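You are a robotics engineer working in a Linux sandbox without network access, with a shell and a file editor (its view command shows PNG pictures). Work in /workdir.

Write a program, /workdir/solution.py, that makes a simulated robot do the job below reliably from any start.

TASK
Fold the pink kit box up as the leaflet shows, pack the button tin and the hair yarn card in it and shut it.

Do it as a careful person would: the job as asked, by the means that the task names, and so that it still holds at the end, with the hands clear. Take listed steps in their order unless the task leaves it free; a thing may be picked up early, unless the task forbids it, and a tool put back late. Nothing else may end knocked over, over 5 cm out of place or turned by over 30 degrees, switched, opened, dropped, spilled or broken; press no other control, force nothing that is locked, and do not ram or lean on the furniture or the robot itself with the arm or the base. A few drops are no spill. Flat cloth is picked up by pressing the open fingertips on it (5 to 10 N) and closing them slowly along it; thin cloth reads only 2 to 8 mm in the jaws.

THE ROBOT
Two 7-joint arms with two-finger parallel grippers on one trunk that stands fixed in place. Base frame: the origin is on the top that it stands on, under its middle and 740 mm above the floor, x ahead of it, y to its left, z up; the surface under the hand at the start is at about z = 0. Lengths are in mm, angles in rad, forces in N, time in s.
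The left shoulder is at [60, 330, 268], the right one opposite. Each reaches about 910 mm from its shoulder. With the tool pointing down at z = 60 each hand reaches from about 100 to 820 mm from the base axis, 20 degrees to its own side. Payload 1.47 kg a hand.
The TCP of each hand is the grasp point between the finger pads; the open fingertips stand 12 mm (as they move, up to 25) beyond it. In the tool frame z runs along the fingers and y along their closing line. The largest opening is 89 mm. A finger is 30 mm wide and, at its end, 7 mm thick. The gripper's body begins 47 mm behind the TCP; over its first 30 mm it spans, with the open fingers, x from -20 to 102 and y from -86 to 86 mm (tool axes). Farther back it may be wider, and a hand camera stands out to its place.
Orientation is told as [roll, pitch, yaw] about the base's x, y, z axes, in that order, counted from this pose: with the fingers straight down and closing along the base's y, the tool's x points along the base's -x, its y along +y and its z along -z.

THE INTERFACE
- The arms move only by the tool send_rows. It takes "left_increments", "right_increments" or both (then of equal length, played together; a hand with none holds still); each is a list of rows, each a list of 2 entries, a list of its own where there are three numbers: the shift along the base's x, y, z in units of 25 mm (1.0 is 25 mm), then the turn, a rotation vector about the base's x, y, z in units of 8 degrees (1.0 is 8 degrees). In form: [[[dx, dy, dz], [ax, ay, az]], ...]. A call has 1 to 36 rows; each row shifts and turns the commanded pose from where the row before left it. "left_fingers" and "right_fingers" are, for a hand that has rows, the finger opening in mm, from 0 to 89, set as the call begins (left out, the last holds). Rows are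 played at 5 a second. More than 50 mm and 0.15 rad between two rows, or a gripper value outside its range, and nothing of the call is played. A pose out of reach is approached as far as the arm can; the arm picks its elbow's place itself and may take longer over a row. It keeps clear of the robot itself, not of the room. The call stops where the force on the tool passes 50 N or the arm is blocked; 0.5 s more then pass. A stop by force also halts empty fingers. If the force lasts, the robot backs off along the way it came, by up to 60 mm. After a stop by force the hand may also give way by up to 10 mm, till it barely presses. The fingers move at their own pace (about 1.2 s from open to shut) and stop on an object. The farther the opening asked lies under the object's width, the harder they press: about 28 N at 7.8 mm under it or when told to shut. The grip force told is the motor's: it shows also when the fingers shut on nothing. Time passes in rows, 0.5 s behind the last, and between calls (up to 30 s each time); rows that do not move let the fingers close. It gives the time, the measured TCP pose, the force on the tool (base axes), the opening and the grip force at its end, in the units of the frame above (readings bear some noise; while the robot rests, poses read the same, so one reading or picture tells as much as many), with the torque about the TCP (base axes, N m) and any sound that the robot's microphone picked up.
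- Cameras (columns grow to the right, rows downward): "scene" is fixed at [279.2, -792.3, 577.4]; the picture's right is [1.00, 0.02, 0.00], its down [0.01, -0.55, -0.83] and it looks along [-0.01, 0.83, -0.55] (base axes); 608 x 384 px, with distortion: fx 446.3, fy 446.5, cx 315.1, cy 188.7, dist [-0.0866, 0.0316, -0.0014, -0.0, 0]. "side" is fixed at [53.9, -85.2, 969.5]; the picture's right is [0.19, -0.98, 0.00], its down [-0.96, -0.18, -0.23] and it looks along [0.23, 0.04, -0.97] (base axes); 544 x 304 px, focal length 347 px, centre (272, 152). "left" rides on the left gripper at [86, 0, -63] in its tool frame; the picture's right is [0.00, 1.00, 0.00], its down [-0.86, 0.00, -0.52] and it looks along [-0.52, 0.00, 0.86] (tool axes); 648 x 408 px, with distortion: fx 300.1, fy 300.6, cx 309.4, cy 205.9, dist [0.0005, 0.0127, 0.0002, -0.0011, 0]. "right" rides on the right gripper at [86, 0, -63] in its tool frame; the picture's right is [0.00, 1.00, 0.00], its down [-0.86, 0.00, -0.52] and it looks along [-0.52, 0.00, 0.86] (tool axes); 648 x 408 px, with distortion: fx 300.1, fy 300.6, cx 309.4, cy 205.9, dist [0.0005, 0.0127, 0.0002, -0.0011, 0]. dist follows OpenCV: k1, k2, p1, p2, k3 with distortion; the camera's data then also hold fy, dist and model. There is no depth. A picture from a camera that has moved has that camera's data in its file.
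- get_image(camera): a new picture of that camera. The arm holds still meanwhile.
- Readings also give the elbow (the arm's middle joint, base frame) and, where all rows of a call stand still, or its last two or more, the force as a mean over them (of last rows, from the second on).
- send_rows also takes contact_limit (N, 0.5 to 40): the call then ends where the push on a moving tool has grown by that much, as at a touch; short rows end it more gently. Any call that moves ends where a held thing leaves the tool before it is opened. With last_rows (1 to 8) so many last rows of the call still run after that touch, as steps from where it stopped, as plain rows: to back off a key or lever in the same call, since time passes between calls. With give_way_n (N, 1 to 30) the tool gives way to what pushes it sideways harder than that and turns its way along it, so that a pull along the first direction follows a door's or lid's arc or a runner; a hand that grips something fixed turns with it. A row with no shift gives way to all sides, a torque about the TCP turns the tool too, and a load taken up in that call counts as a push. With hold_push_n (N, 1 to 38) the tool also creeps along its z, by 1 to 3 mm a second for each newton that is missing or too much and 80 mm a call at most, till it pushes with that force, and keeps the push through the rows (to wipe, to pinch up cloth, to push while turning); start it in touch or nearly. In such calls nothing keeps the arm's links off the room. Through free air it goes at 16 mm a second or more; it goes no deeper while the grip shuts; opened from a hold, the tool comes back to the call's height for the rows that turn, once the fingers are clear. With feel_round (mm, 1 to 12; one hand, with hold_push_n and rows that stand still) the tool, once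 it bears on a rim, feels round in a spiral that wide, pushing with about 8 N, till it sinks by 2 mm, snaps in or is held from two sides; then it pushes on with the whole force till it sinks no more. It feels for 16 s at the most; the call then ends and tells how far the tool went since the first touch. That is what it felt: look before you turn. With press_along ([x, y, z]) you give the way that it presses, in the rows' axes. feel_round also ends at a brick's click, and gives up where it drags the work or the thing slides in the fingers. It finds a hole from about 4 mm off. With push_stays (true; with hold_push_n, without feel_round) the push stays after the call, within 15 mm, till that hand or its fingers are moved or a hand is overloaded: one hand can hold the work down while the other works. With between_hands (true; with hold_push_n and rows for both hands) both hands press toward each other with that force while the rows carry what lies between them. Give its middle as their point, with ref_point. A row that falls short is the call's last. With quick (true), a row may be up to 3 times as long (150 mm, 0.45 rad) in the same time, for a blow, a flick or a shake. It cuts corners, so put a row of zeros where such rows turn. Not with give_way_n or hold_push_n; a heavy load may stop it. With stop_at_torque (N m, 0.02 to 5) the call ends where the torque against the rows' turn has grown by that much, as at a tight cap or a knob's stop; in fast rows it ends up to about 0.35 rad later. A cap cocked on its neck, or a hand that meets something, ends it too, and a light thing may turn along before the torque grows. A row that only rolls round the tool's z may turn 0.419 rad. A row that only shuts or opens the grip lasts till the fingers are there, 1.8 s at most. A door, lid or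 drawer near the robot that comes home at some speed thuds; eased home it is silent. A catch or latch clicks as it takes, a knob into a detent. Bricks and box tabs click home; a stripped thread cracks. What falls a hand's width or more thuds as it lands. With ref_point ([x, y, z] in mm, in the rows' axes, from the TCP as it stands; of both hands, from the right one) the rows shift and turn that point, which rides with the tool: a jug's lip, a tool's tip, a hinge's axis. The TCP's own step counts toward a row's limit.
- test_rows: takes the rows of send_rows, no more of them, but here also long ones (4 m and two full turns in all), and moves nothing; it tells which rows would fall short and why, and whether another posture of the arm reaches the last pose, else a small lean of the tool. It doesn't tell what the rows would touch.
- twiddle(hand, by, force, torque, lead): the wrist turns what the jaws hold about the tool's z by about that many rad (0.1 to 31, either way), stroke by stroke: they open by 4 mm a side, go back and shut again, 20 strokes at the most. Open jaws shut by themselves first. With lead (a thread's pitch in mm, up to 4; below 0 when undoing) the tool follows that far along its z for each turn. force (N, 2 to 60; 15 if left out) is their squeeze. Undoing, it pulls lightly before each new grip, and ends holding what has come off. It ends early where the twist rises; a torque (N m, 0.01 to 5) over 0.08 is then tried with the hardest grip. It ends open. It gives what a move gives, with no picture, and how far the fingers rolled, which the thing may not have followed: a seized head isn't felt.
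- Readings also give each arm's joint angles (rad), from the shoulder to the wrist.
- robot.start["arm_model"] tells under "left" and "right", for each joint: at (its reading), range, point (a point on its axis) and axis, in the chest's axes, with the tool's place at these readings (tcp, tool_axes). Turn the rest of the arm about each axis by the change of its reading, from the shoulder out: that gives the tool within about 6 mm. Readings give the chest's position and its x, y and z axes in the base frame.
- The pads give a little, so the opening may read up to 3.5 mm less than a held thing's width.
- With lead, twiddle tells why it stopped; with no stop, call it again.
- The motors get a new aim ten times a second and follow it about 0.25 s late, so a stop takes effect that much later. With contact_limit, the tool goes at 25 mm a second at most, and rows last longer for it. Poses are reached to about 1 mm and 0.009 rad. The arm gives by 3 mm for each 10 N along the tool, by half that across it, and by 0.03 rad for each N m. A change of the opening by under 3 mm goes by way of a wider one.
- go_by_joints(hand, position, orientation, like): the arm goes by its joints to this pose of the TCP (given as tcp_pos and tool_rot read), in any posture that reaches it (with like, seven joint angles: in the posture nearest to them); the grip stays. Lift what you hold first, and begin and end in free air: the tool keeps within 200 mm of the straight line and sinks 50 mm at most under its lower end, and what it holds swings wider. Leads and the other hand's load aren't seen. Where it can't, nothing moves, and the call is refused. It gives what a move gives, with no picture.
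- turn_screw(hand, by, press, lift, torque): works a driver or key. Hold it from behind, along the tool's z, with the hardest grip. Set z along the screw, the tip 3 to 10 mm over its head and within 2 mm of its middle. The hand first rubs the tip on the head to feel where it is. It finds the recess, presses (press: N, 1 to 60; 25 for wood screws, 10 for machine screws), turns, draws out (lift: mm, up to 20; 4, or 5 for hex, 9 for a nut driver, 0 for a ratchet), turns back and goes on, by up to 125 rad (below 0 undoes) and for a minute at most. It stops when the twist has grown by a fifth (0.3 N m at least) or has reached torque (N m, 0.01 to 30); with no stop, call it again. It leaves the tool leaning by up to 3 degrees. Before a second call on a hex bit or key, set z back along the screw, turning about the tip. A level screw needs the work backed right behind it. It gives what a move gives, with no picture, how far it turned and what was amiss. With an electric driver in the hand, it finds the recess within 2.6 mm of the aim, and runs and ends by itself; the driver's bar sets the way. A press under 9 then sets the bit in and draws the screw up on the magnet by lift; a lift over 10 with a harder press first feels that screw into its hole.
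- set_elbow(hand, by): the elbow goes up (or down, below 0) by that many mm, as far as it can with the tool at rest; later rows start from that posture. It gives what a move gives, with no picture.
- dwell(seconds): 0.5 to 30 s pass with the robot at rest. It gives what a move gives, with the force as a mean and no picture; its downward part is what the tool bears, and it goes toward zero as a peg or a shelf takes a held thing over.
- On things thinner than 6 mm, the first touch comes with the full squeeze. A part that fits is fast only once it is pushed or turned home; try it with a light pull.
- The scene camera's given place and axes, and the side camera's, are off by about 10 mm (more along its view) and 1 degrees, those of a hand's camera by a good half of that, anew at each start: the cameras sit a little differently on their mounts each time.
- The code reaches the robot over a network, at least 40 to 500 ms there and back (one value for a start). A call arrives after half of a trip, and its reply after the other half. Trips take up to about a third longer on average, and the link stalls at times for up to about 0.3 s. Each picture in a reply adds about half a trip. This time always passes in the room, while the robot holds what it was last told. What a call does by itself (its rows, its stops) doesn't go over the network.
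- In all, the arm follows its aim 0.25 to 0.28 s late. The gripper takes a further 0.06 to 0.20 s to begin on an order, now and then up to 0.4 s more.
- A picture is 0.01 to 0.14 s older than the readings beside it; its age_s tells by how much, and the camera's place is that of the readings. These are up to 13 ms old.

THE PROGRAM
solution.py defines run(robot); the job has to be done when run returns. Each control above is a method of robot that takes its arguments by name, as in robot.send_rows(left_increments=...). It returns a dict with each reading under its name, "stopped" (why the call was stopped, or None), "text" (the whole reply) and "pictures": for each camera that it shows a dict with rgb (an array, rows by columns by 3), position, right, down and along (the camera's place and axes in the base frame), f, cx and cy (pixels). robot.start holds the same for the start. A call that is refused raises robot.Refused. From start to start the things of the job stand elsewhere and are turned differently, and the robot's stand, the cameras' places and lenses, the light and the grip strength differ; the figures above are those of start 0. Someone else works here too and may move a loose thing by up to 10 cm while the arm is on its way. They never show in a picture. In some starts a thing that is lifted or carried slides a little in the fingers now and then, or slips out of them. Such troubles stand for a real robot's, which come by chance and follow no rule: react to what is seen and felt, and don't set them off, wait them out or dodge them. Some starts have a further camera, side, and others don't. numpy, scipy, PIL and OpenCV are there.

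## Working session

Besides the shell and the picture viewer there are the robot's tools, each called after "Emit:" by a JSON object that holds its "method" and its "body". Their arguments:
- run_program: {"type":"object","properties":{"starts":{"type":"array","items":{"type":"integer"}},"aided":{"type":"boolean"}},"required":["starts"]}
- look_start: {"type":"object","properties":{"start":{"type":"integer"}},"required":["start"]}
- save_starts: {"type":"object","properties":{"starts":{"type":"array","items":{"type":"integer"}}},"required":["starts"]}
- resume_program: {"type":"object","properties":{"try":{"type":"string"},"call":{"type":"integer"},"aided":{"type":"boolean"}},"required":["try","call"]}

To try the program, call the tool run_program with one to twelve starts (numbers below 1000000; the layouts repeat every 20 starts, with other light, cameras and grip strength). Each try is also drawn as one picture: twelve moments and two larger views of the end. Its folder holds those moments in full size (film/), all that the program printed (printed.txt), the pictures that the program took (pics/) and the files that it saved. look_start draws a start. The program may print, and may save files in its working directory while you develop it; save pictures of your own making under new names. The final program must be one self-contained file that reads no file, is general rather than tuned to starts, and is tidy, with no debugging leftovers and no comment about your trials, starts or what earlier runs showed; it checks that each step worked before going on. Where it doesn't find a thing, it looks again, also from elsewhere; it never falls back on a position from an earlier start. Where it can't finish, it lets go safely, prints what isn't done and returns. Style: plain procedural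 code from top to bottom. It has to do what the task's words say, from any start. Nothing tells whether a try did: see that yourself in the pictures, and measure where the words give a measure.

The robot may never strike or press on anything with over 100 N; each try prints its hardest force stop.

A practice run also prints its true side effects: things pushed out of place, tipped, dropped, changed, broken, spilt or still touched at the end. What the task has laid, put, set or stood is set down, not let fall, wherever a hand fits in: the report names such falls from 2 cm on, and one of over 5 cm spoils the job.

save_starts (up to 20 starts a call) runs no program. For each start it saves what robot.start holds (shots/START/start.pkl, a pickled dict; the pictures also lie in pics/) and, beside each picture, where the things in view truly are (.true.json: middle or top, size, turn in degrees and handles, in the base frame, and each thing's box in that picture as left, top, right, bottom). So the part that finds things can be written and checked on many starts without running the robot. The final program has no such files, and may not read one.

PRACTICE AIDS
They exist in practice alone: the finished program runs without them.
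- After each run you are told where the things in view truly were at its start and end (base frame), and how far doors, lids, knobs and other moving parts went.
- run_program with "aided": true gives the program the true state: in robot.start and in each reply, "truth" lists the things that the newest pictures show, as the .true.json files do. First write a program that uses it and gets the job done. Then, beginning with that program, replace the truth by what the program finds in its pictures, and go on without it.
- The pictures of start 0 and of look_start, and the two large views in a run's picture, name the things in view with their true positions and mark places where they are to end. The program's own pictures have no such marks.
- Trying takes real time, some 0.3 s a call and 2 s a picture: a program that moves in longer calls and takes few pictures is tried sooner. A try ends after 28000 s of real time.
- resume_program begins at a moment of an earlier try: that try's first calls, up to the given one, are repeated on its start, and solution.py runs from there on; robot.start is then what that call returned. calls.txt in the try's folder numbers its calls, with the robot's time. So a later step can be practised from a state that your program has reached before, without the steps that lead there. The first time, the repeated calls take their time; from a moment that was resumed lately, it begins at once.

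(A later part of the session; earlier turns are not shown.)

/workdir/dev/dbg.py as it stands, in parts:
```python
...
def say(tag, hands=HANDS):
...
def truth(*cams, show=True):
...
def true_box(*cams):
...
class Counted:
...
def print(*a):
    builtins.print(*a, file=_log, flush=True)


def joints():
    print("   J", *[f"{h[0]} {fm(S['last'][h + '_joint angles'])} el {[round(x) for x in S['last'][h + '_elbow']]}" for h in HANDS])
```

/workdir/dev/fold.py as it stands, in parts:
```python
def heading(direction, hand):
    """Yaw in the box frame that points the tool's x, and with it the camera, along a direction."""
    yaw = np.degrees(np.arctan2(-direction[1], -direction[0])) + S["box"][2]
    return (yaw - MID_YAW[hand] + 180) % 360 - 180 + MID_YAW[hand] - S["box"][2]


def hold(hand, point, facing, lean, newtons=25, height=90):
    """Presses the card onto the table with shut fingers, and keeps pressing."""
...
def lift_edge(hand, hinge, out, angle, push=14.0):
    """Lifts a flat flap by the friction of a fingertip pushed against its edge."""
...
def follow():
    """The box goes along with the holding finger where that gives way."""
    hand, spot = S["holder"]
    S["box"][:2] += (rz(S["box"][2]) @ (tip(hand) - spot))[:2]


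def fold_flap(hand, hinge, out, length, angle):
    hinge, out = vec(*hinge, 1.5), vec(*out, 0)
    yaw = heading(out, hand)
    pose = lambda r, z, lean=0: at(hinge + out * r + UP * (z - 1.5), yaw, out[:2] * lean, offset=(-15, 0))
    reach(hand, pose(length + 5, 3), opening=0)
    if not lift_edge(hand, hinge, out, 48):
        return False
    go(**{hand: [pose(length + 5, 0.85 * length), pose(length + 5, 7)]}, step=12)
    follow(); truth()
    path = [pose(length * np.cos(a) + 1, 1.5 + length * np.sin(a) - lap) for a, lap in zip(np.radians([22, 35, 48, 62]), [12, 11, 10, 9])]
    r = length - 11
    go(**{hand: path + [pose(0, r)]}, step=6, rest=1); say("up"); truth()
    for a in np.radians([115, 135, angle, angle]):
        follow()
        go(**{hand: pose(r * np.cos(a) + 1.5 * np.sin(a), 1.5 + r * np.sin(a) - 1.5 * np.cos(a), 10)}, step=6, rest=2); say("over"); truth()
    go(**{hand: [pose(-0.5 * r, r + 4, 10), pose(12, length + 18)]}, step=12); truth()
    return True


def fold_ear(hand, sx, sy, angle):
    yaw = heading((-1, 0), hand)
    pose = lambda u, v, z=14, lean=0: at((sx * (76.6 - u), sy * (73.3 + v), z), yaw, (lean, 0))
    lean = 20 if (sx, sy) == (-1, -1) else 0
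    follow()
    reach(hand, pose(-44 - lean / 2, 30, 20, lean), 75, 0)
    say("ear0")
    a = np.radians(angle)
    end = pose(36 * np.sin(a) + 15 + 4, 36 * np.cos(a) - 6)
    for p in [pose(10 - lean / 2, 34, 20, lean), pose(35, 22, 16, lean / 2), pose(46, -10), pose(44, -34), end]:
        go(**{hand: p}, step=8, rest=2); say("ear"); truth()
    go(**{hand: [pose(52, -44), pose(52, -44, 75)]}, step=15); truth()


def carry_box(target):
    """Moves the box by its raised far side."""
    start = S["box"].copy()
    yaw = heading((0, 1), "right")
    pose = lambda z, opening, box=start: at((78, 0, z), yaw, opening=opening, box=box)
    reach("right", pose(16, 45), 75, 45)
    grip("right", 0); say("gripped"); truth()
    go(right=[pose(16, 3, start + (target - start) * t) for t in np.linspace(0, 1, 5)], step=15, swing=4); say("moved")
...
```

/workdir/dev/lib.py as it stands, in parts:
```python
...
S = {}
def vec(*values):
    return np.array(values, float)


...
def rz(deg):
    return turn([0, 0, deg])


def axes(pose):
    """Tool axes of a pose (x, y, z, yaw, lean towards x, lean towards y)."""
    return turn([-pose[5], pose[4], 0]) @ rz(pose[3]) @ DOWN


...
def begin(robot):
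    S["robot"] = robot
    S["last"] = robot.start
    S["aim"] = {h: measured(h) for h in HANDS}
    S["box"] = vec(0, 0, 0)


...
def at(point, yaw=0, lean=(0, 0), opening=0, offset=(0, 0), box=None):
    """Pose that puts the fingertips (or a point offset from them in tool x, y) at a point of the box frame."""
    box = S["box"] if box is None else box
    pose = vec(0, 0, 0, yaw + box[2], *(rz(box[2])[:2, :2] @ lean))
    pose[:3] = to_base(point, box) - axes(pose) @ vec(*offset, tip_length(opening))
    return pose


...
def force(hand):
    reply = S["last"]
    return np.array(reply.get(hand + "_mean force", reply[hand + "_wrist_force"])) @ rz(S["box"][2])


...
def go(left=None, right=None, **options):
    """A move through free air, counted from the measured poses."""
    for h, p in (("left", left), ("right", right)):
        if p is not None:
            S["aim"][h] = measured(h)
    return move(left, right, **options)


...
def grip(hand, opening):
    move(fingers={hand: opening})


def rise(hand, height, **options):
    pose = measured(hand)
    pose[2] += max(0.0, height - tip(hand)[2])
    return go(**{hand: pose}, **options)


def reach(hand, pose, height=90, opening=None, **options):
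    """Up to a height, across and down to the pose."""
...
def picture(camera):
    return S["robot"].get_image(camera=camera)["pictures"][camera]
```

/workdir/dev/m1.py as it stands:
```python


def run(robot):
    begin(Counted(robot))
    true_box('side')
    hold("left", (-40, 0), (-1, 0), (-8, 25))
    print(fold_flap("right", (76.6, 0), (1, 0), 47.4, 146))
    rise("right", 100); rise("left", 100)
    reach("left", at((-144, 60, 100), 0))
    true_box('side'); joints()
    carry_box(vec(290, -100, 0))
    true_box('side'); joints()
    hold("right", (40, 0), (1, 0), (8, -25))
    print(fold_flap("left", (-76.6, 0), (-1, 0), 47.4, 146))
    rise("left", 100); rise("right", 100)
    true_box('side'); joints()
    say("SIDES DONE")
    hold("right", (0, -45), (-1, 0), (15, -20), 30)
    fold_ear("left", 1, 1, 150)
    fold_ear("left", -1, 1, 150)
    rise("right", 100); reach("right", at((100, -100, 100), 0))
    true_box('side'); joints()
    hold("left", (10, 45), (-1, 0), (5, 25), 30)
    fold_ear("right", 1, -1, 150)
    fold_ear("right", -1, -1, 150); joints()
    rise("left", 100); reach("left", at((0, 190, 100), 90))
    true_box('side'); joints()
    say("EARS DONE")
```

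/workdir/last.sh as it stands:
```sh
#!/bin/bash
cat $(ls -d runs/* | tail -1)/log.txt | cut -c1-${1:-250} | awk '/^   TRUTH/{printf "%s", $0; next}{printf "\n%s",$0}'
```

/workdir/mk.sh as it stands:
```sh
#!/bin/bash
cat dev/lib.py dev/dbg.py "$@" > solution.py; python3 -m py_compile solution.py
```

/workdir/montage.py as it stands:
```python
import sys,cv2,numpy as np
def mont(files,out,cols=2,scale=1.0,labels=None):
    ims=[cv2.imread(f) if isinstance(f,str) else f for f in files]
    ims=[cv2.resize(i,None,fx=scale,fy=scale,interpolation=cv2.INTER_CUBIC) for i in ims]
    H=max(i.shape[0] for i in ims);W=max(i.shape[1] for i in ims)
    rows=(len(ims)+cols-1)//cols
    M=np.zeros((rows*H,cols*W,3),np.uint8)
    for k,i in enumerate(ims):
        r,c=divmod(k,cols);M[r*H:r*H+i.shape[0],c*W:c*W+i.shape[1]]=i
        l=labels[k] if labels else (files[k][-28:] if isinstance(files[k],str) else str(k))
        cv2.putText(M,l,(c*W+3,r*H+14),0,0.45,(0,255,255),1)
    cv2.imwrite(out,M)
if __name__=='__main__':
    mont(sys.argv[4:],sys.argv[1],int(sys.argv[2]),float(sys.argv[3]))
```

```bash
cd /workdir && cat >> dev/fold.py <<'E'


def raise_front_wall():
    yaw = heading((0, 1), "left")
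    pose = lambda y, z: at((0, y, z), yaw, offset=(-15, 0))
    reach("left", pose(181, 3), 60, 0)
    if not lift_edge("left", vec(0, 127, 1.5), vec(0, 1, 0), 56):
        return False
    go(left=[pose(180, 44), pose(180, 3)], step=12); truth()
    follow()
    for a, r, lap in zip(np.radians([9, 18, 28, 40, 52, 65, 90, 105]), [95, 93, 92, 91, 90, 90, 90, 90], [12, 12, 12, 13, 16, 20, 27, 27]):
        go(left=pose(76.7 + r * np.cos(a), 1.5 + r * np.sin(a) - lap), step=6, rest=1); say("front", ["left"]); truth()
    go(left=[pose(125, 75)], step=15); truth()
    return True


def roll_inner_wall():
    yaw = heading((1, 0), "left")
    side = np.sign(axes(at((0, 0, 0), yaw))[:, 1] @ rz(S["box"][2])[:, 1])
    pose = lambda y, z, lean, w=40: at((0, y, z), yaw, (0, lean), w, (0, side * w / 2))
    go(left=pose(185, 70, 18), fingers={"left": 40})
    for p in [pose(175, 44, 18), pose(130, 44, 18), pose(100, 44, 18), pose(79, 42, 18), pose(79, 32, 12), pose(79, 22, 5), pose(79, 12, 0)]:
        go(left=p, step=6, rest=1); say("roll", ["left"]); truth()
    rise("right", 70)
    grip("left", 0); say("pinch", ["left"]); truth()
    grip("left", 30); truth()
    rise("left", 90); truth()
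E
cat > dev/m2.py <<'E'


def run(robot):
    begin(Counted(robot, 114))
    true_box('side')
    S["verbose"] = 1
    hold("right", (0, -50), (-1, 0), (15, -20), 30)
    print(raise_front_wall())
    roll_inner_wall()
    truth('side', 'scene', 'left')
E
./mk.sh dev/fold.py dev/m2.py
```

```text
(no output)
```

Emit:
{"method": "resume_program", "body": {"try": "015_start7", "call": 114, "aided": true}}

```text
start 7: the program ran to its end; ended at 330 s after 45 calls; force stops 0; side effects: kit box inner is still touched; picture: runs/017_start7/film.png
truly, at the start (base frame, mm): pink kit box middle [283.0, -113.0, 2.0], turned 166.0 degrees; button tin middle [521.0, 6.0, 10.0], turned 100.0 degrees; pink kit box inside top [283.0, -114.0, 3.0], turned 166.0 degrees; hair yarn card middle [473.0, -210.0, 10.0], turned -64.0 degrees; kit box leaflet middle [678.0, -223.0, 133.0], turned -99.0 degrees; pink kit box inner wall middle [322.0, 36.0, 2.0], turned to 0.0 degrees (shut 90.0, open 0.0); pink kit box wall top middle [315.0, 11.0, 2.0], turned to -0.0 degrees (shut 90.0, open 0.0); pink kit box left lid wing middle [321.0, -327.0, 2.0], turned to 0.0 degrees (shut 90.0, open 0.0); pink kit box left front ear middle [406.0, -38.0, 2.0], turned to -0.0 degrees (shut 90.0, open 0.0); thumb nut middle [440.0, 184.0, 8.0], turned -99.0 degrees; pink kit box front wall middle [308.0, -15.0, 2.0], turned to -0.0 degrees (shut 90.0, open 0.0); thread guide ring middle [315.0, 189.0, 6.0], turned -99.0 degrees; pink kit box left back ear middle [355.0, -234.0, 2.0], turned to 0.0 degrees (shut 90.0, open 0.0); thick mast rod middle [445.0, 275.0, 54.0], turned -99.0 degrees; spool pin middle [390.0, 283.0, 40.0], turned -99.0 degrees; white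 mast rod middle [499.0, 266.0, 53.0], turned -99.0 degrees
truly, at the end (base frame, mm): pink kit box middle [296.0, -137.0, 2.0], turned 180.0 degrees; button tin middle [521.0, 6.0, 10.0], turned 100.0 degrees; pink kit box inside top [296.0, -139.0, 3.0], turned 180.0 degrees; hair yarn card middle [473.0, -210.0, 10.0], turned -64.0 degrees; pink kit box inner wall middle [296.0, -48.0, 52.0], turned to 83.0 degrees (shut 90.0, open 0.0); pink kit box wall top middle [296.0, -28.0, 40.0], turned to 25.9 degrees (shut 90.0, open 0.0); pink kit box front wall middle [296.0, -44.0, 19.0], turned to 47.5 degrees (shut 90.0, open 0.0); pink kit box left front ear middle [350.0, -60.0, 31.0], turned to 81.7 degrees (shut 90.0, open 0.0); pink kit box right front ear middle [243.0, -60.0, 31.0], turned to 81.9 degrees (shut 90.0, open 0.0); pink kit box left back ear middle [352.0, -214.0, 30.0], turned to 81.3 degrees (shut 90.0, open 0.0); pink kit box left side middle [378.0, -137.0, 25.0], turned to 77.2 degrees (shut 90.0, open 0.0); pink kit box right back ear middle [240.0, -213.0, 30.0], turned to 83.7 degrees (shut 90.0, open 0.0); pink kit box right side middle [214.0, -137.0, 25.0], turned to 77.0 degrees (shut 90.0, open 0.0); pink kit box back wall middle [296.0, -237.0, 2.0], turned to -0.1 degrees (shut 90.0, open 0.0); pink kit box lid middle [296.0, -332.0, 2.0], turned to 0.1 degrees (shut 90.0, open 0.0); pink kit box left lid wing middle [386.0, -336.0, 2.0], turned to 0.1 degrees (shut 90.0, open 0.0)
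truly, parts that move: pink kit box inner wall turns from 90 (shut) to 0 (open) degrees: 0 at the start, 0 to 83 on the way, 83 at the end; pink kit box wall top turns from 90 (shut) to 0 (open) degrees: -0 at the start, -0 to 25.9 on the way, 25.9 at the end; pink kit box left lid wing turns from 90 (shut) to 0 (open) degrees: 0 at the start, 0 to 0.1 on the way, 0.1 at the end; pink kit box left front ear turns from 90 (shut) to 0 (open) degrees: -0 at the start, -0 to 117.1 on the way, 81.7 at the end; pink kit box front wall turns from 90 (shut) to 0 (open) degrees: -0 at the start, -0.1 to 95.8 on the way, 47.5 at the end; pink kit box left back ear turns from 90 (shut) to 0 (open) degrees: 0 at the start, 0 to 81.8 on the way, 81.3 at the end; pink kit box right back ear turns from 90 (shut) to 0 (open) degrees: 84.2 at the start, 83.7 to 84.2 on the way, 83.7 at the end; pink kit box right side turns from 90 (shut) to 0 (open) degrees: 75.3 at the start, 74.8 to 77 on the way, 77 at the end
```

```bash
cd /workdir && ./last.sh
```

```text
   TRUTH [300.0, -99.0, 2.0] 180.0 0 lbe=81.8 lfe=79.7 ls=72.3 rbe=84.2 rfe=83.0 rs=75.3
   BOX 300.4 -99.5 -0.2
[117] hold | r -0.3 -49.0 6.0 e -0.5 0.9 -6.0 F -5.4 -6.3 25.1  
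[126] edge | l -0.7 191.9 0.1 e -0.7 5.6 -0.7 F 0.2 12.7 8.0 | r 0.3 -48.1 6.1 e 0.1 1.7 -5.9 F -4.0 -4.1 28.6  
[127] arc -2 | l -1.8 190.8 3.4 e -1.2 6.0 -3.4 F 1.9 9.9 -0.2     TRUTH [302.0, -98.0, 1.0] -180.0 0 fw=1.7
[128] arc 2 | l -2.1 190.3 9.1 e -1.5 7.1 -3.6 F 1.1 12.0 0.7     TRUTH fw=3.0 iw=2.2 wt=2.6
[129] arc 9 | l -2.8 189.0 15.2 e -2.1 7.5 -3.2 F 1.6 13.5 1.5     TRUTH [302.0, -99.0, 1.0] -180.0 0 iw=5.5 wt=5.9
[130] arc 16 | l -3.2 187.8 20.1 e -2.1 8.2 -3.9 F -0.5 12.8 2.0     TRUTH [302.0, -99.0, 1.0] -179.0 0 iw=8.9 wt=9.3
[131] arc 22 | l -3.4 184.4 25.4 e -2.1 7.8 -3.9 F -0.5 13.3 4.0     TRUTH fw=-0.0 iw=15.3 wt=16.0
[132] arc 29 | l -3.2 180.1 31.4 e -1.9 6.9 -2.8 F -1.8 13.2 7.0     TRUTH iw=22.7 wt=18.0
[133] arc 38 | l -2.6 173.2 37.0 e -1.2 3.8 -1.8 F -2.1 7.0 3.9     TRUTH iw=35.1
[134] arc 49 | l -2.5 166.1 41.3 e -1.2 2.8 0.3 F -2.9 7.0 6.9     TRUTH iw=46.4   TRUTH iw=20.5 wt=6.0
[136] front | l 0.1 186.5 4.9 e 0.0 1.0 0.6 F 0.1 2.4 0.9     TRUTH 
[137] front | l 0.2 180.1 17.9 e 0.2 0.0 -0.3 F -1.2 2.9 0.2     TRUTH fw=3.0 iw=28.7 wt=10.1
[138] front | l -0.3 172.3 32.0 e -0.3 -0.6 -0.7 F 0.3 1.4 0.0     TRUTH fw=9.9 iw=32.1 wt=12.3
[139] front | l -0.6 162.4 47.7 e -0.5 1.0 0.7 F -1.3 1.5 0.0     TRUTH fw=14.5 iw=37.5 wt=15.2
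[140] front | l 0.4 146.8 57.1 e 0.4 -0.2 0.7 F 0.1 3.6 0.5     TRUTH fw=20.7 iw=45.6 wt=18.8
[141] front | l 0.7 129.7 62.8 e 0.6 -0.1 -0.2 F 2.7 2.4 1.0     TRUTH fw=28.1 iw=55.6 wt=22.7
[142] front | l 0.4 90.4 64.2 e 0.4 -1.2 -0.3 F 0.7 1.3 2.3     TRUTH fw=54.5 iw=73.9 wt=23.9
[143] front | l -1.4 68.5 61.8 e -1.4 0.2 0.4 F 0.6 1.4 2.4     TRUTH fw=74.1 iw=72.9 lfe=100.7 ls=72.9 rfe=93.2 wt=21.9   TRUTH fw=35.5 iw=39.6 lfe=82.1 rfe=83.1 wt=10.5
True
[146] roll | l 0.6 156.1 50.8 e 0.6 0.3 0.6 F 0.2 0.0 0.4 w40.0 g0.0     TRUTH [302.0, -98.0, 1.0] -179.0 0 
[147] roll | l 0.2 109.3 50.1 e 0.3 -1.7 -0.1 F -1.1 2.9 2.2 w40.5 g0.1     TRUTH fw=55.3 iw=63.4 wt=18.4
[148] roll | l -0.5 82.0 50.2 e -0.4 1.0 -0.1 F 0.7 2.1 3.2 w41.7 g0.1     TRUTH fw=73.0 iw=59.9 lfe=83.6 rfe=84.3
[149] roll | l 0.0 59.7 48.4 e 0.0 -0.3 0.1 F -0.5 2.6 1.9 w41.1 g0.8     TRUTH [303.0, -98.0, 1.0] -179.0 0 fw=93.8 iw=54.1 lfe=104.9 ls=74.3 rfe=105.7 wt=15.1
[150] roll | l 1.9 59.5 40.0 e 1.8 -0.1 3.5 F -1.4 5.3 12.8 w43.2 g6.0     TRUTH fw=94.5 iw=57.7 lfe=107.1 ls=74.9 rfe=109.9
[151] roll | l 1.5 61.3 24.3 e 1.5 2.0 -0.0 F 2.6 8.5 12.0 w45.5 g6.7     TRUTH fw=95.5 iw=60.9 lfe=115.7 rfe=116.3 wt=16.8
[152] roll | l 1.4 62.8 14.8 e 1.3 3.7 2.0 F 1.9 19.2 22.3 w46.6 g13.8     TRUTH [303.0, -99.0, 1.0] -179.0 0 iw=61.5 lfe=117.1 rfe=119.1 wt=17.7
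[154] pinch | l -0.8 56.0 13.9 e -0.8 -2.9 1.7 F -0.3 3.6 15.4 w42.1 g12.7     TRUTH [299.0, -109.0, 2.0] 180.0 0 fw=89.9 iw=69.8 lfe=110.4 ls=76.6 rfe=112.4 rs=76.2   TRUTH [299.0, -111.0, 2.0] 179.0 0 fw=87.9 iw=76.4 lfe=106.7 rfe=108.9 wt=14.0
[156] CUT | l -3.5 56.2 51.1 e -2.4 0.4 37.5 F -1.0 2.5 5.6 w31.1 g0.0 stopped in row 3 (left hand): the held thing left the tool; the comman    TRUTH [295.0, -130.0, 2.0] 180.0 0 fw=57.5 iw=71.7 lfe=81.7 ls=77.2 rfe=81.6 rs=77.0 wt=22.6   TRUTH [296.0, -137.0, 2.0] 180.0 0 fw=47.4 iw=83.0 wt=25.9
```

```bash
cd /workdir && ls runs/017_start7/film runs/017_start7/pics | head -40; python3 montage.py v/a.png 2 1 runs/017_start7/pics/*left.png runs/017_start7/film/11*.png runs/017_start7/pics/*scene.png $(ls runs/017_start7/pics/*side.png | tail -1)
```

```text
runs/017_start7/film:
00_230s.png
01_244s.png
02_244s.png
03_259s.png
04_274s.png
05_290s.png
06_290s.png
07_307s.png
08_326s.png
09_329s.png
10_329s.png
11_330s.png

runs/017_start7/pics:
145_side.json
145_side.png
146_side.json
146_side.png
194_side.json
194_side.png
195_scene.json
195_scene.png
196_left.json
196_left.png
```

View /workdir/v/a.png

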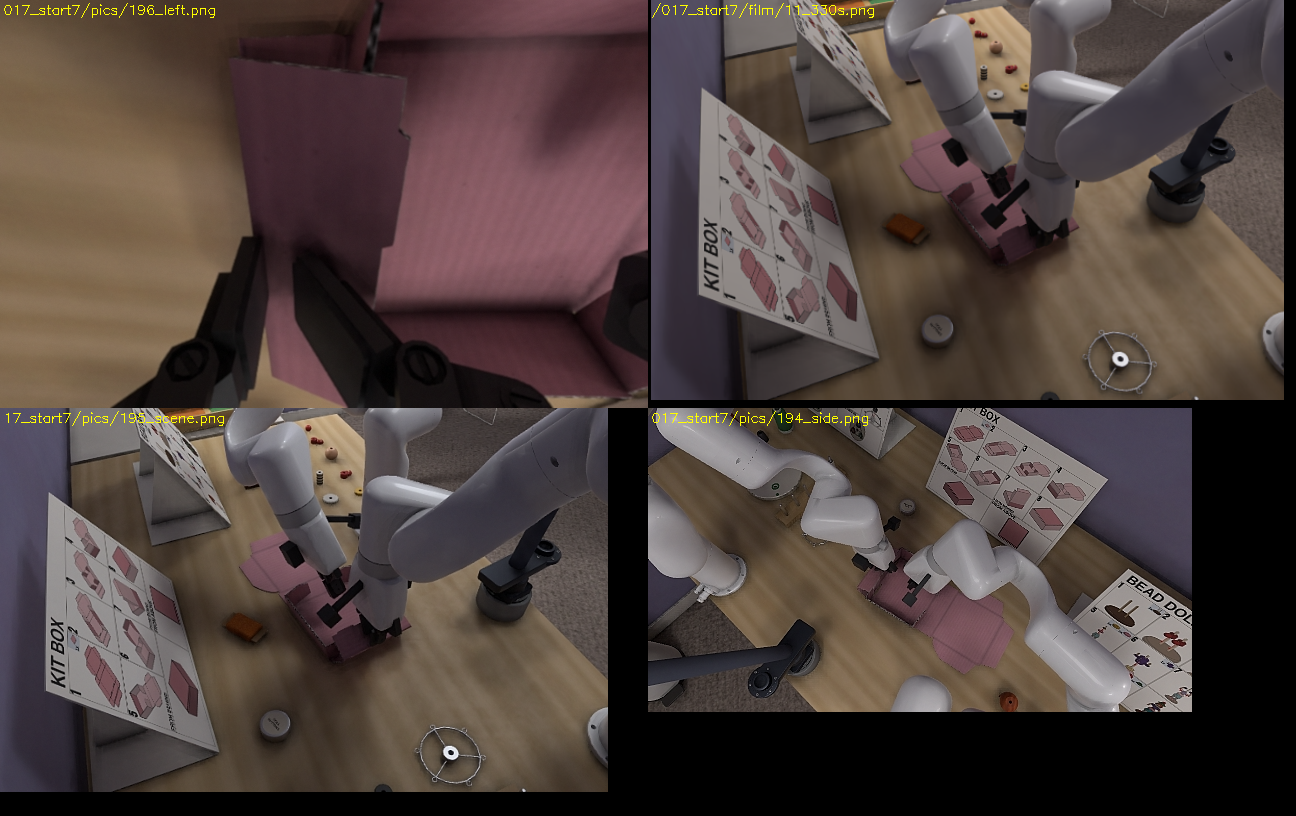

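```bash
cd /workdir && python3 - <<'E'
s=open('dev/fold.py').read()
s=s.replace("r = length - 11\n","r = length - 8\n")
s=s.replace("for a in np.radians([115, 135, angle, angle]):","for a in np.radians([115, 135, angle - 8, angle - 4, angle, angle]):")
s=s.replace('''    go(**{hand: [pose(52, -44), pose(52, -44, 75)]}, step=15); truth()
''','''    go(**{hand: [pose(52, -44), pose(52, -44, 75)]}, step=15); truth()


def square_side(hand, sx, y):
    yaw = heading((-1, 0), hand)
    pose = lambda x, z=30: at((sx * (x + 15), y, z), yaw)
    reach(hand, pose(100), 75, 0)
    go(**{hand: pose(78)}, step=6, rest=2); say("square", [hand]); truth()
    go(**{hand: [pose(95), pose(95, 75)]}, step=15); truth()
''')
open('dev/fold.py','w').write(s)
s=open('dev/m1.py').read()
s=s.replace("146","155").replace('''    fold_ear("right", -1, -1, 150); joints()
''','''    square_side("right", 1, -20)
    fold_ear("right", -1, -1, 150); joints()
    square_side("right", -1, -20)
''')
open('dev/m1.py','w').write(s)
E
sed -i 's/; say("ear"); truth()$//; s/^    go(\*\*{hand: \[pose(52, -44)/    say("ear", [hand]); truth()\n&/; /say("ear0")/d; s/say("over"); truth/say("over", [hand]); truth/; s/say("up")/say("up", [hand])/' dev/fold.py
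./mk.sh dev/fold.py dev/m1.py
```

```text
(no output)
```

Emit:
{"method": "run_program", "body": {"starts": [7], "aided": true}}

```text
start 7: the program ran to its end; ended at 259 s after 124 calls; force stops 0; side effects: none; picture: runs/018_start7/film.png
truly, at the start (base frame, mm): pink kit box middle [283.0, -113.0, 2.0], turned 166.0 degrees; button tin middle [521.0, 6.0, 10.0], turned 100.0 degrees; pink kit box inside top [283.0, -114.0, 3.0], turned 166.0 degrees; hair yarn card middle [473.0, -210.0, 10.0], turned -64.0 degrees; kit box leaflet middle [678.0, -223.0, 133.0], turned -99.0 degrees; pink kit box inner wall middle [322.0, 36.0, 2.0], turned to 0.0 degrees (shut 90.0, open 0.0); pink kit box wall top middle [315.0, 11.0, 2.0], turned to -0.0 degrees (shut 90.0, open 0.0); pink kit box left lid wing middle [321.0, -327.0, 2.0], turned to 0.0 degrees (shut 90.0, open 0.0); pink kit box left front ear middle [406.0, -38.0, 2.0], turned to -0.0 degrees (shut 90.0, open 0.0); thumb nut middle [440.0, 184.0, 8.0], turned -99.0 degrees; pink kit box front wall middle [308.0, -15.0, 2.0], turned to -0.0 degrees (shut 90.0, open 0.0); thread guide ring middle [315.0, 189.0, 6.0], turned -99.0 degrees; pink kit box left back ear middle [355.0, -234.0, 2.0], turned to 0.0 degrees (shut 90.0, open 0.0); thick mast rod middle [445.0, 275.0, 54.0], turned -99.0 degrees; spool pin middle [390.0, 283.0, 40.0], turned -99.0 degrees; white mast rod middle [499.0, 266.0, 53.0], turned -99.0 degrees
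truly, at the end (base frame, mm): pink kit box middle [301.0, -101.0, 2.0], turned 180.0 degrees; button tin middle [521.0, 6.0, 10.0], turned 100.0 degrees; pink kit box inside top [301.0, -103.0, 3.0], turned 180.0 degrees; hair yarn card middle [473.0, -210.0, 10.0], turned -64.0 degrees; pink kit box right side middle [225.0, -101.0, 25.0], turned to 89.2 degrees (shut 90.0, open 0.0); pink kit box right back ear middle [251.0, -177.0, 25.0], turned to 84.5 degrees (shut 90.0, open 0.0); pink kit box inner wall middle [302.0, 53.0, 2.0], turned to -0.0 degrees (shut 90.0, open 0.0); pink kit box right front ear middle [254.0, -25.0, 25.0], turned to 83.9 degrees (shut 90.0, open 0.0); pink kit box wall top middle [302.0, 26.0, 2.0], turned to 0.1 degrees (shut 90.0, open 0.0); pink kit box front wall middle [301.0, -1.0, 2.0], turned to 0.1 degrees (shut 90.0, open 0.0); thread guide ring middle [315.0, 189.0, 6.0], turned -99.0 degrees; pink kit box left front ear middle [352.0, -20.0, 27.0], turned to 75.4 degrees (shut 90.0, open 0.0); pink kit box back wall middle [301.0, -201.0, 2.0], turned to 0.0 degrees (shut 90.0, open 0.0); pink kit box left back ear middle [354.0, -178.0, 27.0], turned to 82.7 degrees (shut 90.0, open 0.0); thumb nut middle [440.0, 184.0, 8.0], turned -99.0 degrees; pink kit box left side middle [380.0, -101.0, 25.0], turned to 84.9 degrees (shut 90.0, open 0.0)
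truly, parts that move: pink kit box inner wall turns from 90 (shut) to 0 (open) degrees: 0 at the start, 0 to 0 on the way, -0 at the end; pink kit box wall top turns from 90 (shut) to 0 (open) degrees: -0 at the start, -0 to 0.1 on the way, 0.1 at the end; pink kit box left lid wing turns from 90 (shut) to 0 (open) degrees: 0 at the start, 0 to 0 on the way, 0 at the end; pink kit box left front ear turns from 90 (shut) to 0 (open) degrees: -0 at the start, -68.5 to 152.4 on the way, 75.4 at the end; pink kit box front wall turns from 90 (shut) to 0 (open) degrees: -0 at the start, -0 to 0.2 on the way, 0.1 at the end; pink kit box left back ear turns from 90 (shut) to 0 (open) degrees: 0 at the start, -68.5 to 151.9 on the way, 82.7 at the end; pink kit box right side turns from 90 (shut) to 0 (open) degrees: -0 at the start, -0 to 156.9 on the way, 89.2 at the end; pink kit box right front ear turns from 90 (shut) to 0 (open) degrees: -0 at the start, -64.6 to 153.9 on the way, 83.9 at the end
```

```bash
cd /workdir && ./last.sh
```

```text
   TRUTH [283.0, -113.0, 2.0] 166.0 0 
   BOX 283.0 -112.6 -14.6
[4] hold | l -39.2 0.1 4.6 e 0.9 0.3 -7.4 F -4.1 6.4 20.7  
[17] edge | l -39.3 -1.3 5.1 e 0.8 -1.1 -7.0 F -4.0 4.8 23.9 | r 139.3 1.0 0.3 e 7.4 0.9 2.2 F 12.5 -1.7 2.0     TRUTH [282.0, -115.0, 2.0] 166.0 0 ls=23.4
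[26] up | r 93.2 0.0 40.4 e 1.5 0.0 1.0 F 3.1 1.1 -0.8     TRUTH ls=90.9
[27] over | r 76.3 -0.5 34.2 e 0.2 -0.5 -1.0 F 3.0 0.2 1.6     TRUTH ls=116.1
[28] over | r 64.7 0.4 28.7 e 0.0 0.4 0.9 F 4.0 -1.1 1.1     TRUTH ls=134.3
[29] over | r 60.8 0.9 24.4 e 1.8 0.8 2.8 F 6.0 -2.9 9.3     TRUTH [282.0, -115.0, 1.0] 166.0 0 lbe=-15.5 lfe=-15.5 ls=142.2
[30] over | r 58.3 0.8 20.9 e 0.9 0.8 1.6 F 6.0 -1.6 14.1     TRUTH lbe=-31.1 lfe=-31.1 ls=148.0
[31] over | r 55.1 0.7 15.1 e -1.5 0.6 -1.8 F 5.2 -0.2 11.3     TRUTH lbe=-68.5 lfe=-68.5 ls=158.1
[32] over | r 55.1 -0.0 16.3 e -1.2 -0.1 -0.6 F 3.2 2.4 4.5     TRUTH [282.0, -115.0, 2.0] 166.0 0 lbe=-65.9 lfe=-66.0 ls=156.5   TRUTH lbe=-33.9 lfe=-33.9 ls=89.7
True   TRUTH [282.0, -114.0, 2.0] 166.0 0 
   BOX 282.4 -114.0 -14.1
   J l 0.3 -0.4 1.0 2.6 0.4 0.8 -2.4 el [-32, 308, 550] r 1.6 -0.3 -1.0 2.5 -0.4 0.8 1.1 el [104, -392, 555]
[40] gripped | l -144.1 61.2 100.2 e 0.4 0.8 0.2 F 0.1 0.1 0.1 | r 76.9 -0.5 14.1 e -1.1 -0.6 -0.7 F 0.1 0.1 0.2 w2.7 g25.0     TRUTH [283.0, -114.0, 2.0] 166.0 0 
[41] moved | l -144.1 61.1 100.2 e 0.4 0.7 0.2 F -0.4 0.5 -0.9 | r 79.4 34.8 16.6 e -0.1 0.4 0.6 F 0.1 -0.2 -1.0 w2.7 g25.3     TRUTH [291.0, -99.0, 2.0] 180.0 0 
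   BOX 291.1 -99.4 -0.0
   J l 0.3 -0.4 1.0 2.6 0.4 0.8 -2.4 el [-30, 306, 549] r 2.0 -0.5 -1.4 2.5 -0.6 0.8 -0.5 el [163, -417, 535]
[47] hold | r 41.6 2.9 4.8 e 1.6 2.9 -7.1 F -6.5 -4.0 21.9  
[61] edge | l -133.2 -0.3 0.1 e -7.7 -0.5 1.4 F -13.3 1.9 5.9 | r 46.5 4.2 4.7 e 6.1 4.2 -7.2 F -0.7 -1.8 24.7     TRUTH [300.0, -98.0, 2.0] -180.0 0 ls=90.8 rs=27.1
[70] up | l -94.2 -1.6 40.5 e -2.5 -1.5 1.1 F -2.9 -1.2 0.1     TRUTH rs=87.7
[71] over | l -75.8 -0.6 35.6 e 0.3 -0.6 0.4 F -3.0 -1.7 0.7     TRUTH rs=113.4
[72] over | l -64.1 -0.3 28.2 e 0.4 -0.3 0.4 F -2.9 -1.1 2.1     TRUTH rs=134.3
[73] over | l -60.0 -0.3 23.9 e -1.0 -0.4 2.3 F -6.6 1.9 9.1     TRUTH [300.0, -98.0, 1.0] -180.0 0 rbe=-16.2 rfe=-16.2 rs=142.4
[74] over | l -57.5 -0.3 20.5 e 0.2 -0.5 1.2 F -8.3 3.3 13.9     TRUTH rbe=-31.8 rfe=-31.9 rs=148.2
[75] over | l -54.6 -0.2 15.5 e 1.8 0.0 -1.4 F -5.9 1.6 11.1     TRUTH rbe=-64.6 rfe=-64.6 rs=156.9
[76] over | l -55.0 0.1 16.0 e 1.1 0.1 -1.0 F -1.5 -2.0 5.0     TRUTH rbe=-63.6 rfe=-63.6 rs=155.7   TRUTH [300.0, -98.0, 2.0] -180.0 0 rbe=-32.4 rfe=-32.3 rs=89.1
True   TRUTH [298.0, -98.0, 2.0] -180.0 0 ls=89.8
   BOX 298.2 -98.5 0.3
   J l -0.6 -0.2 1.9 2.3 0.3 0.8 -2.1 el [19, 237, 548] r 1.6 -0.6 -1.2 2.7 -0.1 0.6 0.5 el [114, -466, 525]
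[80] SIDES DONE | l -103.5 3.7 99.6 e -0.5 0.3 -0.4 F -0.0 -0.8 -0.4 | r 32.8 0.7 91.1 e -9.4 -2.3 -9.0 F 0.5 -0.7 -0.3  
[82] hold | r 0.8 -45.2 6.2 e 0.5 -0.3 -5.8 F -4.9 -5.9 24.9  
[88] ear | l 39.3 36.9 14.0 e -0.4 0.7 0.0 F -0.2 0.2 0.2     TRUTH [299.0, -98.0, 1.0] -180.0 0 lfe=152.4 ls=83.9   TRUTH [299.0, -97.0, 1.0] -180.0 0 lfe=83.3 ls=81.2
[95] ear | l -39.1 36.4 14.4 e 0.4 0.4 0.4 F 0.3 -0.0 0.1     TRUTH rfe=153.9 rs=84.4   TRUTH rfe=84.0 rs=80.8   TRUTH [299.0, -98.0, 2.0] -180.0 0 
   BOX 298.9 -98.1 0.4
   J l -1.0 -0.3 2.0 2.3 0.4 0.8 -2.4 el [30, 210, 536] r 1.8 -1.0 -1.3 2.5 -1.1 1.3 -2.0 el [173, -554, 429]
[101] hold | l 11.6 44.0 4.0 e 1.3 -0.9 -8.0 F -6.0 7.1 25.0  
[107] ear | r 38.8 -36.6 13.7 e -0.8 -0.5 -0.3 F -0.3 0.0 0.1     TRUTH [301.0, -100.0, 2.0] -180.0 0 lbe=151.9 lfe=75.8 ls=83.0   TRUTH lbe=82.7
[110] square | r 98.6 -20.3 30.9 e 5.3 -0.3 0.9 F 5.5 -1.8 1.0     TRUTH ls=85.3   TRUTH 
[117] ear | r -39.9 -37.6 14.2 e -0.3 -1.4 0.2 F 0.6 -0.2 -0.0     TRUTH [301.0, -101.0, 2.0] -180.0 0 rbe=155.3 rs=84.9   TRUTH [301.0, -101.0, 2.0] 180.0 0 rbe=84.6 rs=82.7
   J l -0.1 0.5 0.9 2.6 0.2 0.0 -2.6 el [220, 301, 518] r 2.0 -1.1 -1.2 2.7 -1.1 1.2 -1.6 el [202, -538, 428]
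[120] square | r -92.9 -19.4 30.3 e 0.1 0.5 0.3 F -0.1 0.2 -0.1     TRUTH [302.0, -101.0, 2.0] 180.0 0 rs=88.7   TRUTH    TRUTH [301.0, -101.0, 2.0] 180.0 0 
   BOX 301.1 -100.9 -0.2
   J l -1.8 0.3 2.6 2.7 -0.3 0.8 -0.6 el [73, 389, 557] r 2.0 -1.1 -1.1 2.9 -1.0 1.2 -1.4 el [206, -535, 430]
[124] EARS DONE | l -1.8 192.7 99.5 e 1.1 0.9 -0.5 F 0.1 0.3 0.1 | r -110.8 -18.4 73.2 e 0.0 0.8 -1.8 F -0.2 -0.3 0.2  
```

```bash
cd /workdir && python3 - <<'E'
s=open('dev/fold.py').read()
s=s.replace('''    for p in [pose(175, 44, 18), pose(130, 44, 18), pose(100, 44, 18), pose(79, 42, 18), pose(79, 32, 12), pose(79, 22, 5), pose(79, 12, 0)]:
        go(left=p, step=6, rest=1); say("roll", ["left"]); truth()
''','''    for p in [pose(175, 46, 18), pose(130, 46, 18), pose(100, 46, 18), pose(80, 44, 18)] + [pose(80, z, (z - 12) * 0.55) for z in (39, 34, 29, 24, 18, 12)]:
        go(left=p, step=6, rest=2); say("roll", ["left"]); truth()
        if force("left")[2] > 11:
            return False
''')
open('dev/fold.py','w').write(s)
E
sed -i 's/114/124/; /verbose/d' dev/m2.py; ./mk.sh dev/fold.py dev/m2.py
```

```text
(no output)
```

Emit:
{"method": "resume_program", "body": {"try": "018_start7", "call": 124, "aided": true}}

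```text
start 7: the program ran to its end; ended at 335 s after 43 calls; force stops 0; side effects: kit box is still touched; kit box front is still touched; kit box inner is still touched; picture: runs/019_start7/film.png
truly, at the start (base frame, mm): pink kit box middle [283.0, -113.0, 2.0], turned 166.0 degrees; button tin middle [521.0, 6.0, 10.0], turned 100.0 degrees; pink kit box inside top [283.0, -114.0, 3.0], turned 166.0 degrees; hair yarn card middle [473.0, -210.0, 10.0], turned -64.0 degrees; kit box leaflet middle [678.0, -223.0, 133.0], turned -99.0 degrees; pink kit box inner wall middle [322.0, 36.0, 2.0], turned to 0.0 degrees (shut 90.0, open 0.0); pink kit box wall top middle [315.0, 11.0, 2.0], turned to -0.0 degrees (shut 90.0, open 0.0); pink kit box left lid wing middle [321.0, -327.0, 2.0], turned to 0.0 degrees (shut 90.0, open 0.0); pink kit box left front ear middle [406.0, -38.0, 2.0], turned to -0.0 degrees (shut 90.0, open 0.0); thumb nut middle [440.0, 184.0, 8.0], turned -99.0 degrees; pink kit box front wall middle [308.0, -15.0, 2.0], turned to -0.0 degrees (shut 90.0, open 0.0); thread guide ring middle [315.0, 189.0, 6.0], turned -99.0 degrees; pink kit box left back ear middle [355.0, -234.0, 2.0], turned to 0.0 degrees (shut 90.0, open 0.0); thick mast rod middle [445.0, 275.0, 54.0], turned -99.0 degrees; spool pin middle [390.0, 283.0, 40.0], turned -99.0 degrees; white mast rod middle [499.0, 266.0, 53.0], turned -99.0 degrees
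truly, at the end (base frame, mm): pink kit box middle [305.0, -100.0, 1.0], turned -180.0 degrees; button tin middle [521.0, 6.0, 10.0], turned 100.0 degrees; pink kit box inside top [305.0, -102.0, 3.0], turned -180.0 degrees; hair yarn card middle [473.0, -210.0, 10.0], turned -64.0 degrees; pink kit box wall top middle [304.0, -25.0, 52.0], turned to 16.1 degrees (shut 90.0, open 0.0); pink kit box inner wall middle [304.0, -43.0, 40.0], turned to 114.8 degrees (shut 90.0, open 0.0); pink kit box front wall middle [304.0, -24.0, 25.0], turned to 90.6 degrees (shut 90.0, open 0.0); pink kit box back wall middle [306.0, -200.0, 1.0], turned to 0.3 degrees (shut 90.0, open 0.0); pink kit box left back ear middle [358.0, -177.0, 27.0], turned to 81.6 degrees (shut 90.0, open 0.0); pink kit box left front ear middle [354.0, -27.0, 28.0], turned to 90.9 degrees (shut 90.0, open 0.0); pink kit box right front ear middle [254.0, -28.0, 28.0], turned to 90.9 degrees (shut 90.0, open 0.0); pink kit box right back ear middle [253.0, -176.0, 27.0], turned to 85.1 degrees (shut 90.0, open 0.0); pink kit box left side middle [384.0, -100.0, 25.0], turned to 84.2 degrees (shut 90.0, open 0.0); pink kit box right side middle [226.0, -101.0, 25.0], turned to 84.2 degrees (shut 90.0, open 0.0); pink kit box lid middle [306.0, -295.0, 2.0], turned to -0.2 degrees (shut 90.0, open 0.0); pink kit box left lid wing middle [396.0, -298.0, 2.0], turned to 0.0 degrees (shut 90.0, open 0.0)
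truly, parts that move: pink kit box inner wall turns from 90 (shut) to 0 (open) degrees: 0 at the start, 0 to 114.8 on the way, 114.8 at the end; pink kit box wall top turns from 90 (shut) to 0 (open) degrees: -0 at the start, -0 to 18.2 on the way, 16.1 at the end; pink kit box left lid wing turns from 90 (shut) to 0 (open) degrees: 0 at the start, 0 to 0 on the way, 0 at the end; pink kit box left front ear turns from 90 (shut) to 0 (open) degrees: -0 at the start, -67.7 to 154.5 on the way, 90.9 at the end; pink kit box front wall turns from 90 (shut) to 0 (open) degrees: -0 at the start, -0.2 to 91 on the way, 90.6 at the end; pink kit box left back ear turns from 90 (shut) to 0 (open) degrees: 0 at the start, -67.7 to 152.5 on the way, 81.6 at the end; pink kit box right side turns from 90 (shut) to 0 (open) degrees: -0 at the start, -0 to 155.9 on the way, 84.2 at the end; pink kit box right front ear turns from 90 (shut) to 0 (open) degrees: -0 at the start, -61.8 to 150.9 on the way, 90.9 at the end
```

```bash
cd /workdir && ./last.sh
```

```text
   TRUTH [303.0, -101.0, 2.0] 180.0 0 lbe=82.9 lfe=77.7 ls=90.2 rbe=85.1 rfe=82.2 rs=87.4
   BOX 302.7 -100.7 -0.4
[127] hold | r 1.5 -50.1 6.0 e 1.3 -0.2 -6.0 F -5.8 -6.2 25.5  
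[137] edge | l 1.1 191.5 -0.2 e 1.1 4.9 0.9 F 0.6 13.4 9.7 | r 2.1 -49.7 6.2 e 1.8 0.1 -5.8 F -3.7 -3.2 28.0     TRUTH [304.0, -101.0, 1.0] -180.0 0 iw=22.8 lbe=82.0 wt=4.2
[147] front | l -1.3 186.7 3.8 e -1.2 1.1 -0.5 F -0.2 2.6 0.1     TRUTH 
[148] front | l 0.8 178.7 19.2 e 0.7 -1.2 1.0 F 0.3 0.7 0.3     TRUTH fw=4.0 iw=32.0 wt=8.6
[149] front | l 0.4 173.5 32.9 e 0.5 0.4 0.2 F -0.4 0.3 -0.1     TRUTH fw=9.1 iw=33.9 wt=9.8
[150] front | l -0.9 161.1 46.4 e -0.9 -0.5 -0.6 F 0.5 1.6 -0.3     TRUTH fw=13.9 iw=42.4 ls=89.3 wt=13.5
[151] front | l 0.7 147.5 55.6 e 0.7 0.5 -0.8 F -0.4 2.5 0.1     TRUTH fw=20.7 iw=47.7 ls=88.0 wt=15.9
[152] front | l 0.6 129.6 64.3 e 0.6 0.0 1.3 F 1.8 3.3 1.9     TRUTH fw=31.8 iw=55.3 lfe=79.2 ls=86.1 wt=17.5
[153] front | l -0.6 91.7 64.9 e -0.7 -0.2 0.4 F 1.7 0.7 2.4     TRUTH fw=55.0 iw=77.5 lfe=83.0 ls=83.4 rfe=84.5 rs=85.7 wt=18.2
[154] front | l -1.4 68.7 60.7 e -1.3 0.1 -0.7 F -1.1 0.8 2.3     TRUTH [304.0, -100.0, 1.0] -180.0 0 fw=76.1 iw=78.5 lfe=87.2 rfe=87.6 rs=85.0 wt=16.6   TRUTH fw=36.5 iw=42.4 lfe=84.3 rfe=82.4 wt=7.0
True
[157] roll | l 1.7 156.2 52.7 e 1.8 0.3 0.5 F 0.0 0.2 0.0 w39.9 g0.0     TRUTH 
[158] roll | l 0.6 109.6 53.2 e 0.5 -1.3 0.9 F 1.9 1.5 2.7 w40.4 g0.1     TRUTH [305.0, -100.0, 1.0] -180.0 0 fw=61.9 iw=68.1 rfe=84.8 rs=83.9 wt=13.0
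[159] roll | l 0.2 81.6 51.3 e 0.0 0.5 -1.0 F 1.4 1.1 2.8 w41.1 g0.5     TRUTH fw=77.2 iw=71.5 lfe=87.4 rfe=87.5 wt=14.7
[160] roll | l -1.0 61.6 50.1 e -0.9 0.4 -0.2 F 1.0 1.3 2.7 w41.1 g0.5     TRUTH fw=90.6 iw=65.3 lfe=91.0 rfe=90.9 wt=13.2
[161] roll | l -0.9 61.1 44.7 e -0.6 0.4 0.4 F -1.1 2.8 5.6 w41.5 g2.7     TRUTH [305.0, -100.0, 1.0] -179.0 0 iw=78.2 lfe=93.6 rfe=93.9 wt=15.5
[162] roll | l -0.3 60.5 39.2 e -0.4 -0.0 0.8 F -3.0 3.7 7.9 w42.5 g4.1     TRUTH [305.0, -100.0, 1.0] -180.0 0 iw=91.3 lfe=95.4 rfe=95.9 wt=16.4
[163] roll | l 0.1 60.6 33.5 e -0.0 0.3 0.9 F -2.5 3.6 9.1 w43.6 g5.2     TRUTH iw=104.4 lfe=93.0 rfe=93.1
[164] roll | l 0.1 60.6 28.0 e 0.1 0.4 1.2 F -3.2 3.8 11.1 w44.8 g7.1     TRUTH iw=113.7 lfe=90.9 rfe=90.9   TRUTH iw=114.6 ls=84.1
```

```bash
cd /workdir && tail -5 runs/019_start7/calls.txt && cat > dev/m3.py <<'E'


def run(robot):
    begin(Counted(robot, 162))
    S["box"] = vec(304.5, -100.5, 0)
    truth('side')
    yaw = heading((1, 0), "left")
    side = np.sign(axes(at((0, 0, 0), yaw))[:, 1] @ rz(S["box"][2])[:, 1])
    pose = lambda y, z, lean, w=40: at((0, y, z), yaw, (0, lean), w, (0, side * w / 2))
    for w, z, lean in ((37, 30, 8), (33, 26, 5), (28, 22, 2), (22, 19, 0), (16, 17, 0), (10, 16, 0)):
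        go(left=pose(80, z, lean, w), fingers={"left": w}, step=4, rest=2); say("roll", ["left"]); truth()
    rise("right", 70)
    grip("left", 0); say("pinch", ["left"]); truth()
    picture("left")
    grip("left", 30); truth()
    truth('side', 'scene', 'left')
E
./mk.sh dev/fold.py dev/m3.py
```

```text
163 331.5 s send_rows
164 333.2 s send_rows
165 333.6 s get_image
166 334.4 s get_image
167 335.0 s get_image
```

Emit:
{"method": "resume_program", "body": {"try": "019_start7", "call": 162, "aided": true}}

```text
start 7: the program ran to its end; ended at 354 s after 14 calls; force stops 0; side effects: kit box front is still touched; kit box inner is still touched; picture: runs/020_start7/film.png
truly, at the start (base frame, mm): pink kit box middle [283.0, -113.0, 2.0], turned 166.0 degrees; button tin middle [521.0, 6.0, 10.0], turned 100.0 degrees; pink kit box inside top [283.0, -114.0, 3.0], turned 166.0 degrees; hair yarn card middle [473.0, -210.0, 10.0], turned -64.0 degrees; kit box leaflet middle [678.0, -223.0, 133.0], turned -99.0 degrees; pink kit box inner wall middle [322.0, 36.0, 2.0], turned to 0.0 degrees (shut 90.0, open 0.0); pink kit box wall top middle [315.0, 11.0, 2.0], turned to -0.0 degrees (shut 90.0, open 0.0); pink kit box left lid wing middle [321.0, -327.0, 2.0], turned to 0.0 degrees (shut 90.0, open 0.0); pink kit box left front ear middle [406.0, -38.0, 2.0], turned to -0.0 degrees (shut 90.0, open 0.0); thumb nut middle [440.0, 184.0, 8.0], turned -99.0 degrees; pink kit box front wall middle [308.0, -15.0, 2.0], turned to -0.0 degrees (shut 90.0, open 0.0); thread guide ring middle [315.0, 189.0, 6.0], turned -99.0 degrees; pink kit box left back ear middle [355.0, -234.0, 2.0], turned to 0.0 degrees (shut 90.0,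 open 0.0); thick mast rod middle [445.0, 275.0, 54.0], turned -99.0 degrees; spool pin middle [390.0, 283.0, 40.0], turned -99.0 degrees; white mast rod middle [499.0, 266.0, 53.0], turned -99.0 degrees
truly, at the end (base frame, mm): pink kit box middle [301.0, -76.0, 2.0], turned 180.0 degrees; button tin middle [521.0, 6.0, 10.0], turned 100.0 degrees; pink kit box inside top [301.0, -77.0, 4.0], turned 180.0 degrees; hair yarn card middle [473.0, -210.0, 10.0], turned -64.0 degrees; pink kit box inner wall middle [301.0, -9.0, 31.0], turned to 122.7 degrees (shut 90.0, open 0.0); pink kit box front wall middle [301.0, 1.0, 25.0], turned to 90.5 degrees (shut 90.0, open 0.0); pink kit box wall top middle [301.0, -2.0, 51.0], turned to 45.1 degrees (shut 90.0, open 0.0); pink kit box left front ear middle [349.0, -2.0, 26.0], turned to 89.9 degrees (shut 90.0, open 0.0); pink kit box right front ear middle [253.0, -2.0, 26.0], turned to 89.9 degrees (shut 90.0, open 0.0); pink kit box left back ear middle [354.0, -160.0, 27.0], turned to 65.6 degrees (shut 90.0, open 0.0); pink kit box back wall middle [301.0, -176.0, 3.0], turned to -0.8 degrees (shut 90.0, open 0.0); pink kit box right back ear middle [250.0, -151.0, 27.0], turned to 84.9 degrees (shut 90.0, open 0.0); pink kit box left side middle [378.0, -76.0, 26.0], turned to 87.6 degrees (shut 90.0, open 0.0); pink kit box right side middle [223.0, -75.0, 26.0], turned to 87.6 degrees (shut 90.0, open 0.0); pink kit box lid middle [300.0, -271.0, 2.0], turned to 0.0 degrees (shut 90.0, open 0.0); pink kit box left lid wing middle [390.0, -274.0, 2.0], turned to 0.0 degrees (shut 90.0, open 0.0)
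truly, parts that move: pink kit box inner wall turns from 90 (shut) to 0 (open) degrees: 0 at the start, 0 to 123.3 on the way, 122.7 at the end; pink kit box wall top turns from 90 (shut) to 0 (open) degrees: -0 at the start, -0 to 45.1 on the way, 45.1 at the end; pink kit box left lid wing turns from 90 (shut) to 0 (open) degrees: 0 at the start, 0 to 0 on the way, 0 at the end; pink kit box left front ear turns from 90 (shut) to 0 (open) degrees: -0 at the start, -0 to 99.9 on the way, 89.9 at the end; pink kit box front wall turns from 90 (shut) to 0 (open) degrees: -0 at the start, -0.1 to 91.4 on the way, 90.5 at the end; pink kit box left back ear turns from 90 (shut) to 0 (open) degrees: 0 at the start, 0 to 82.9 on the way, 65.6 at the end; pink kit box right side turns from 90 (shut) to 0 (open) degrees: 87.4 at the start, 83.4 to 87.6 on the way, 87.6 at the end; pink kit box right back ear turns from 90 (shut) to 0 (open) degrees: 85.1 at the start, 84.9 to 85.1 on the way, 84.9 at the end
```

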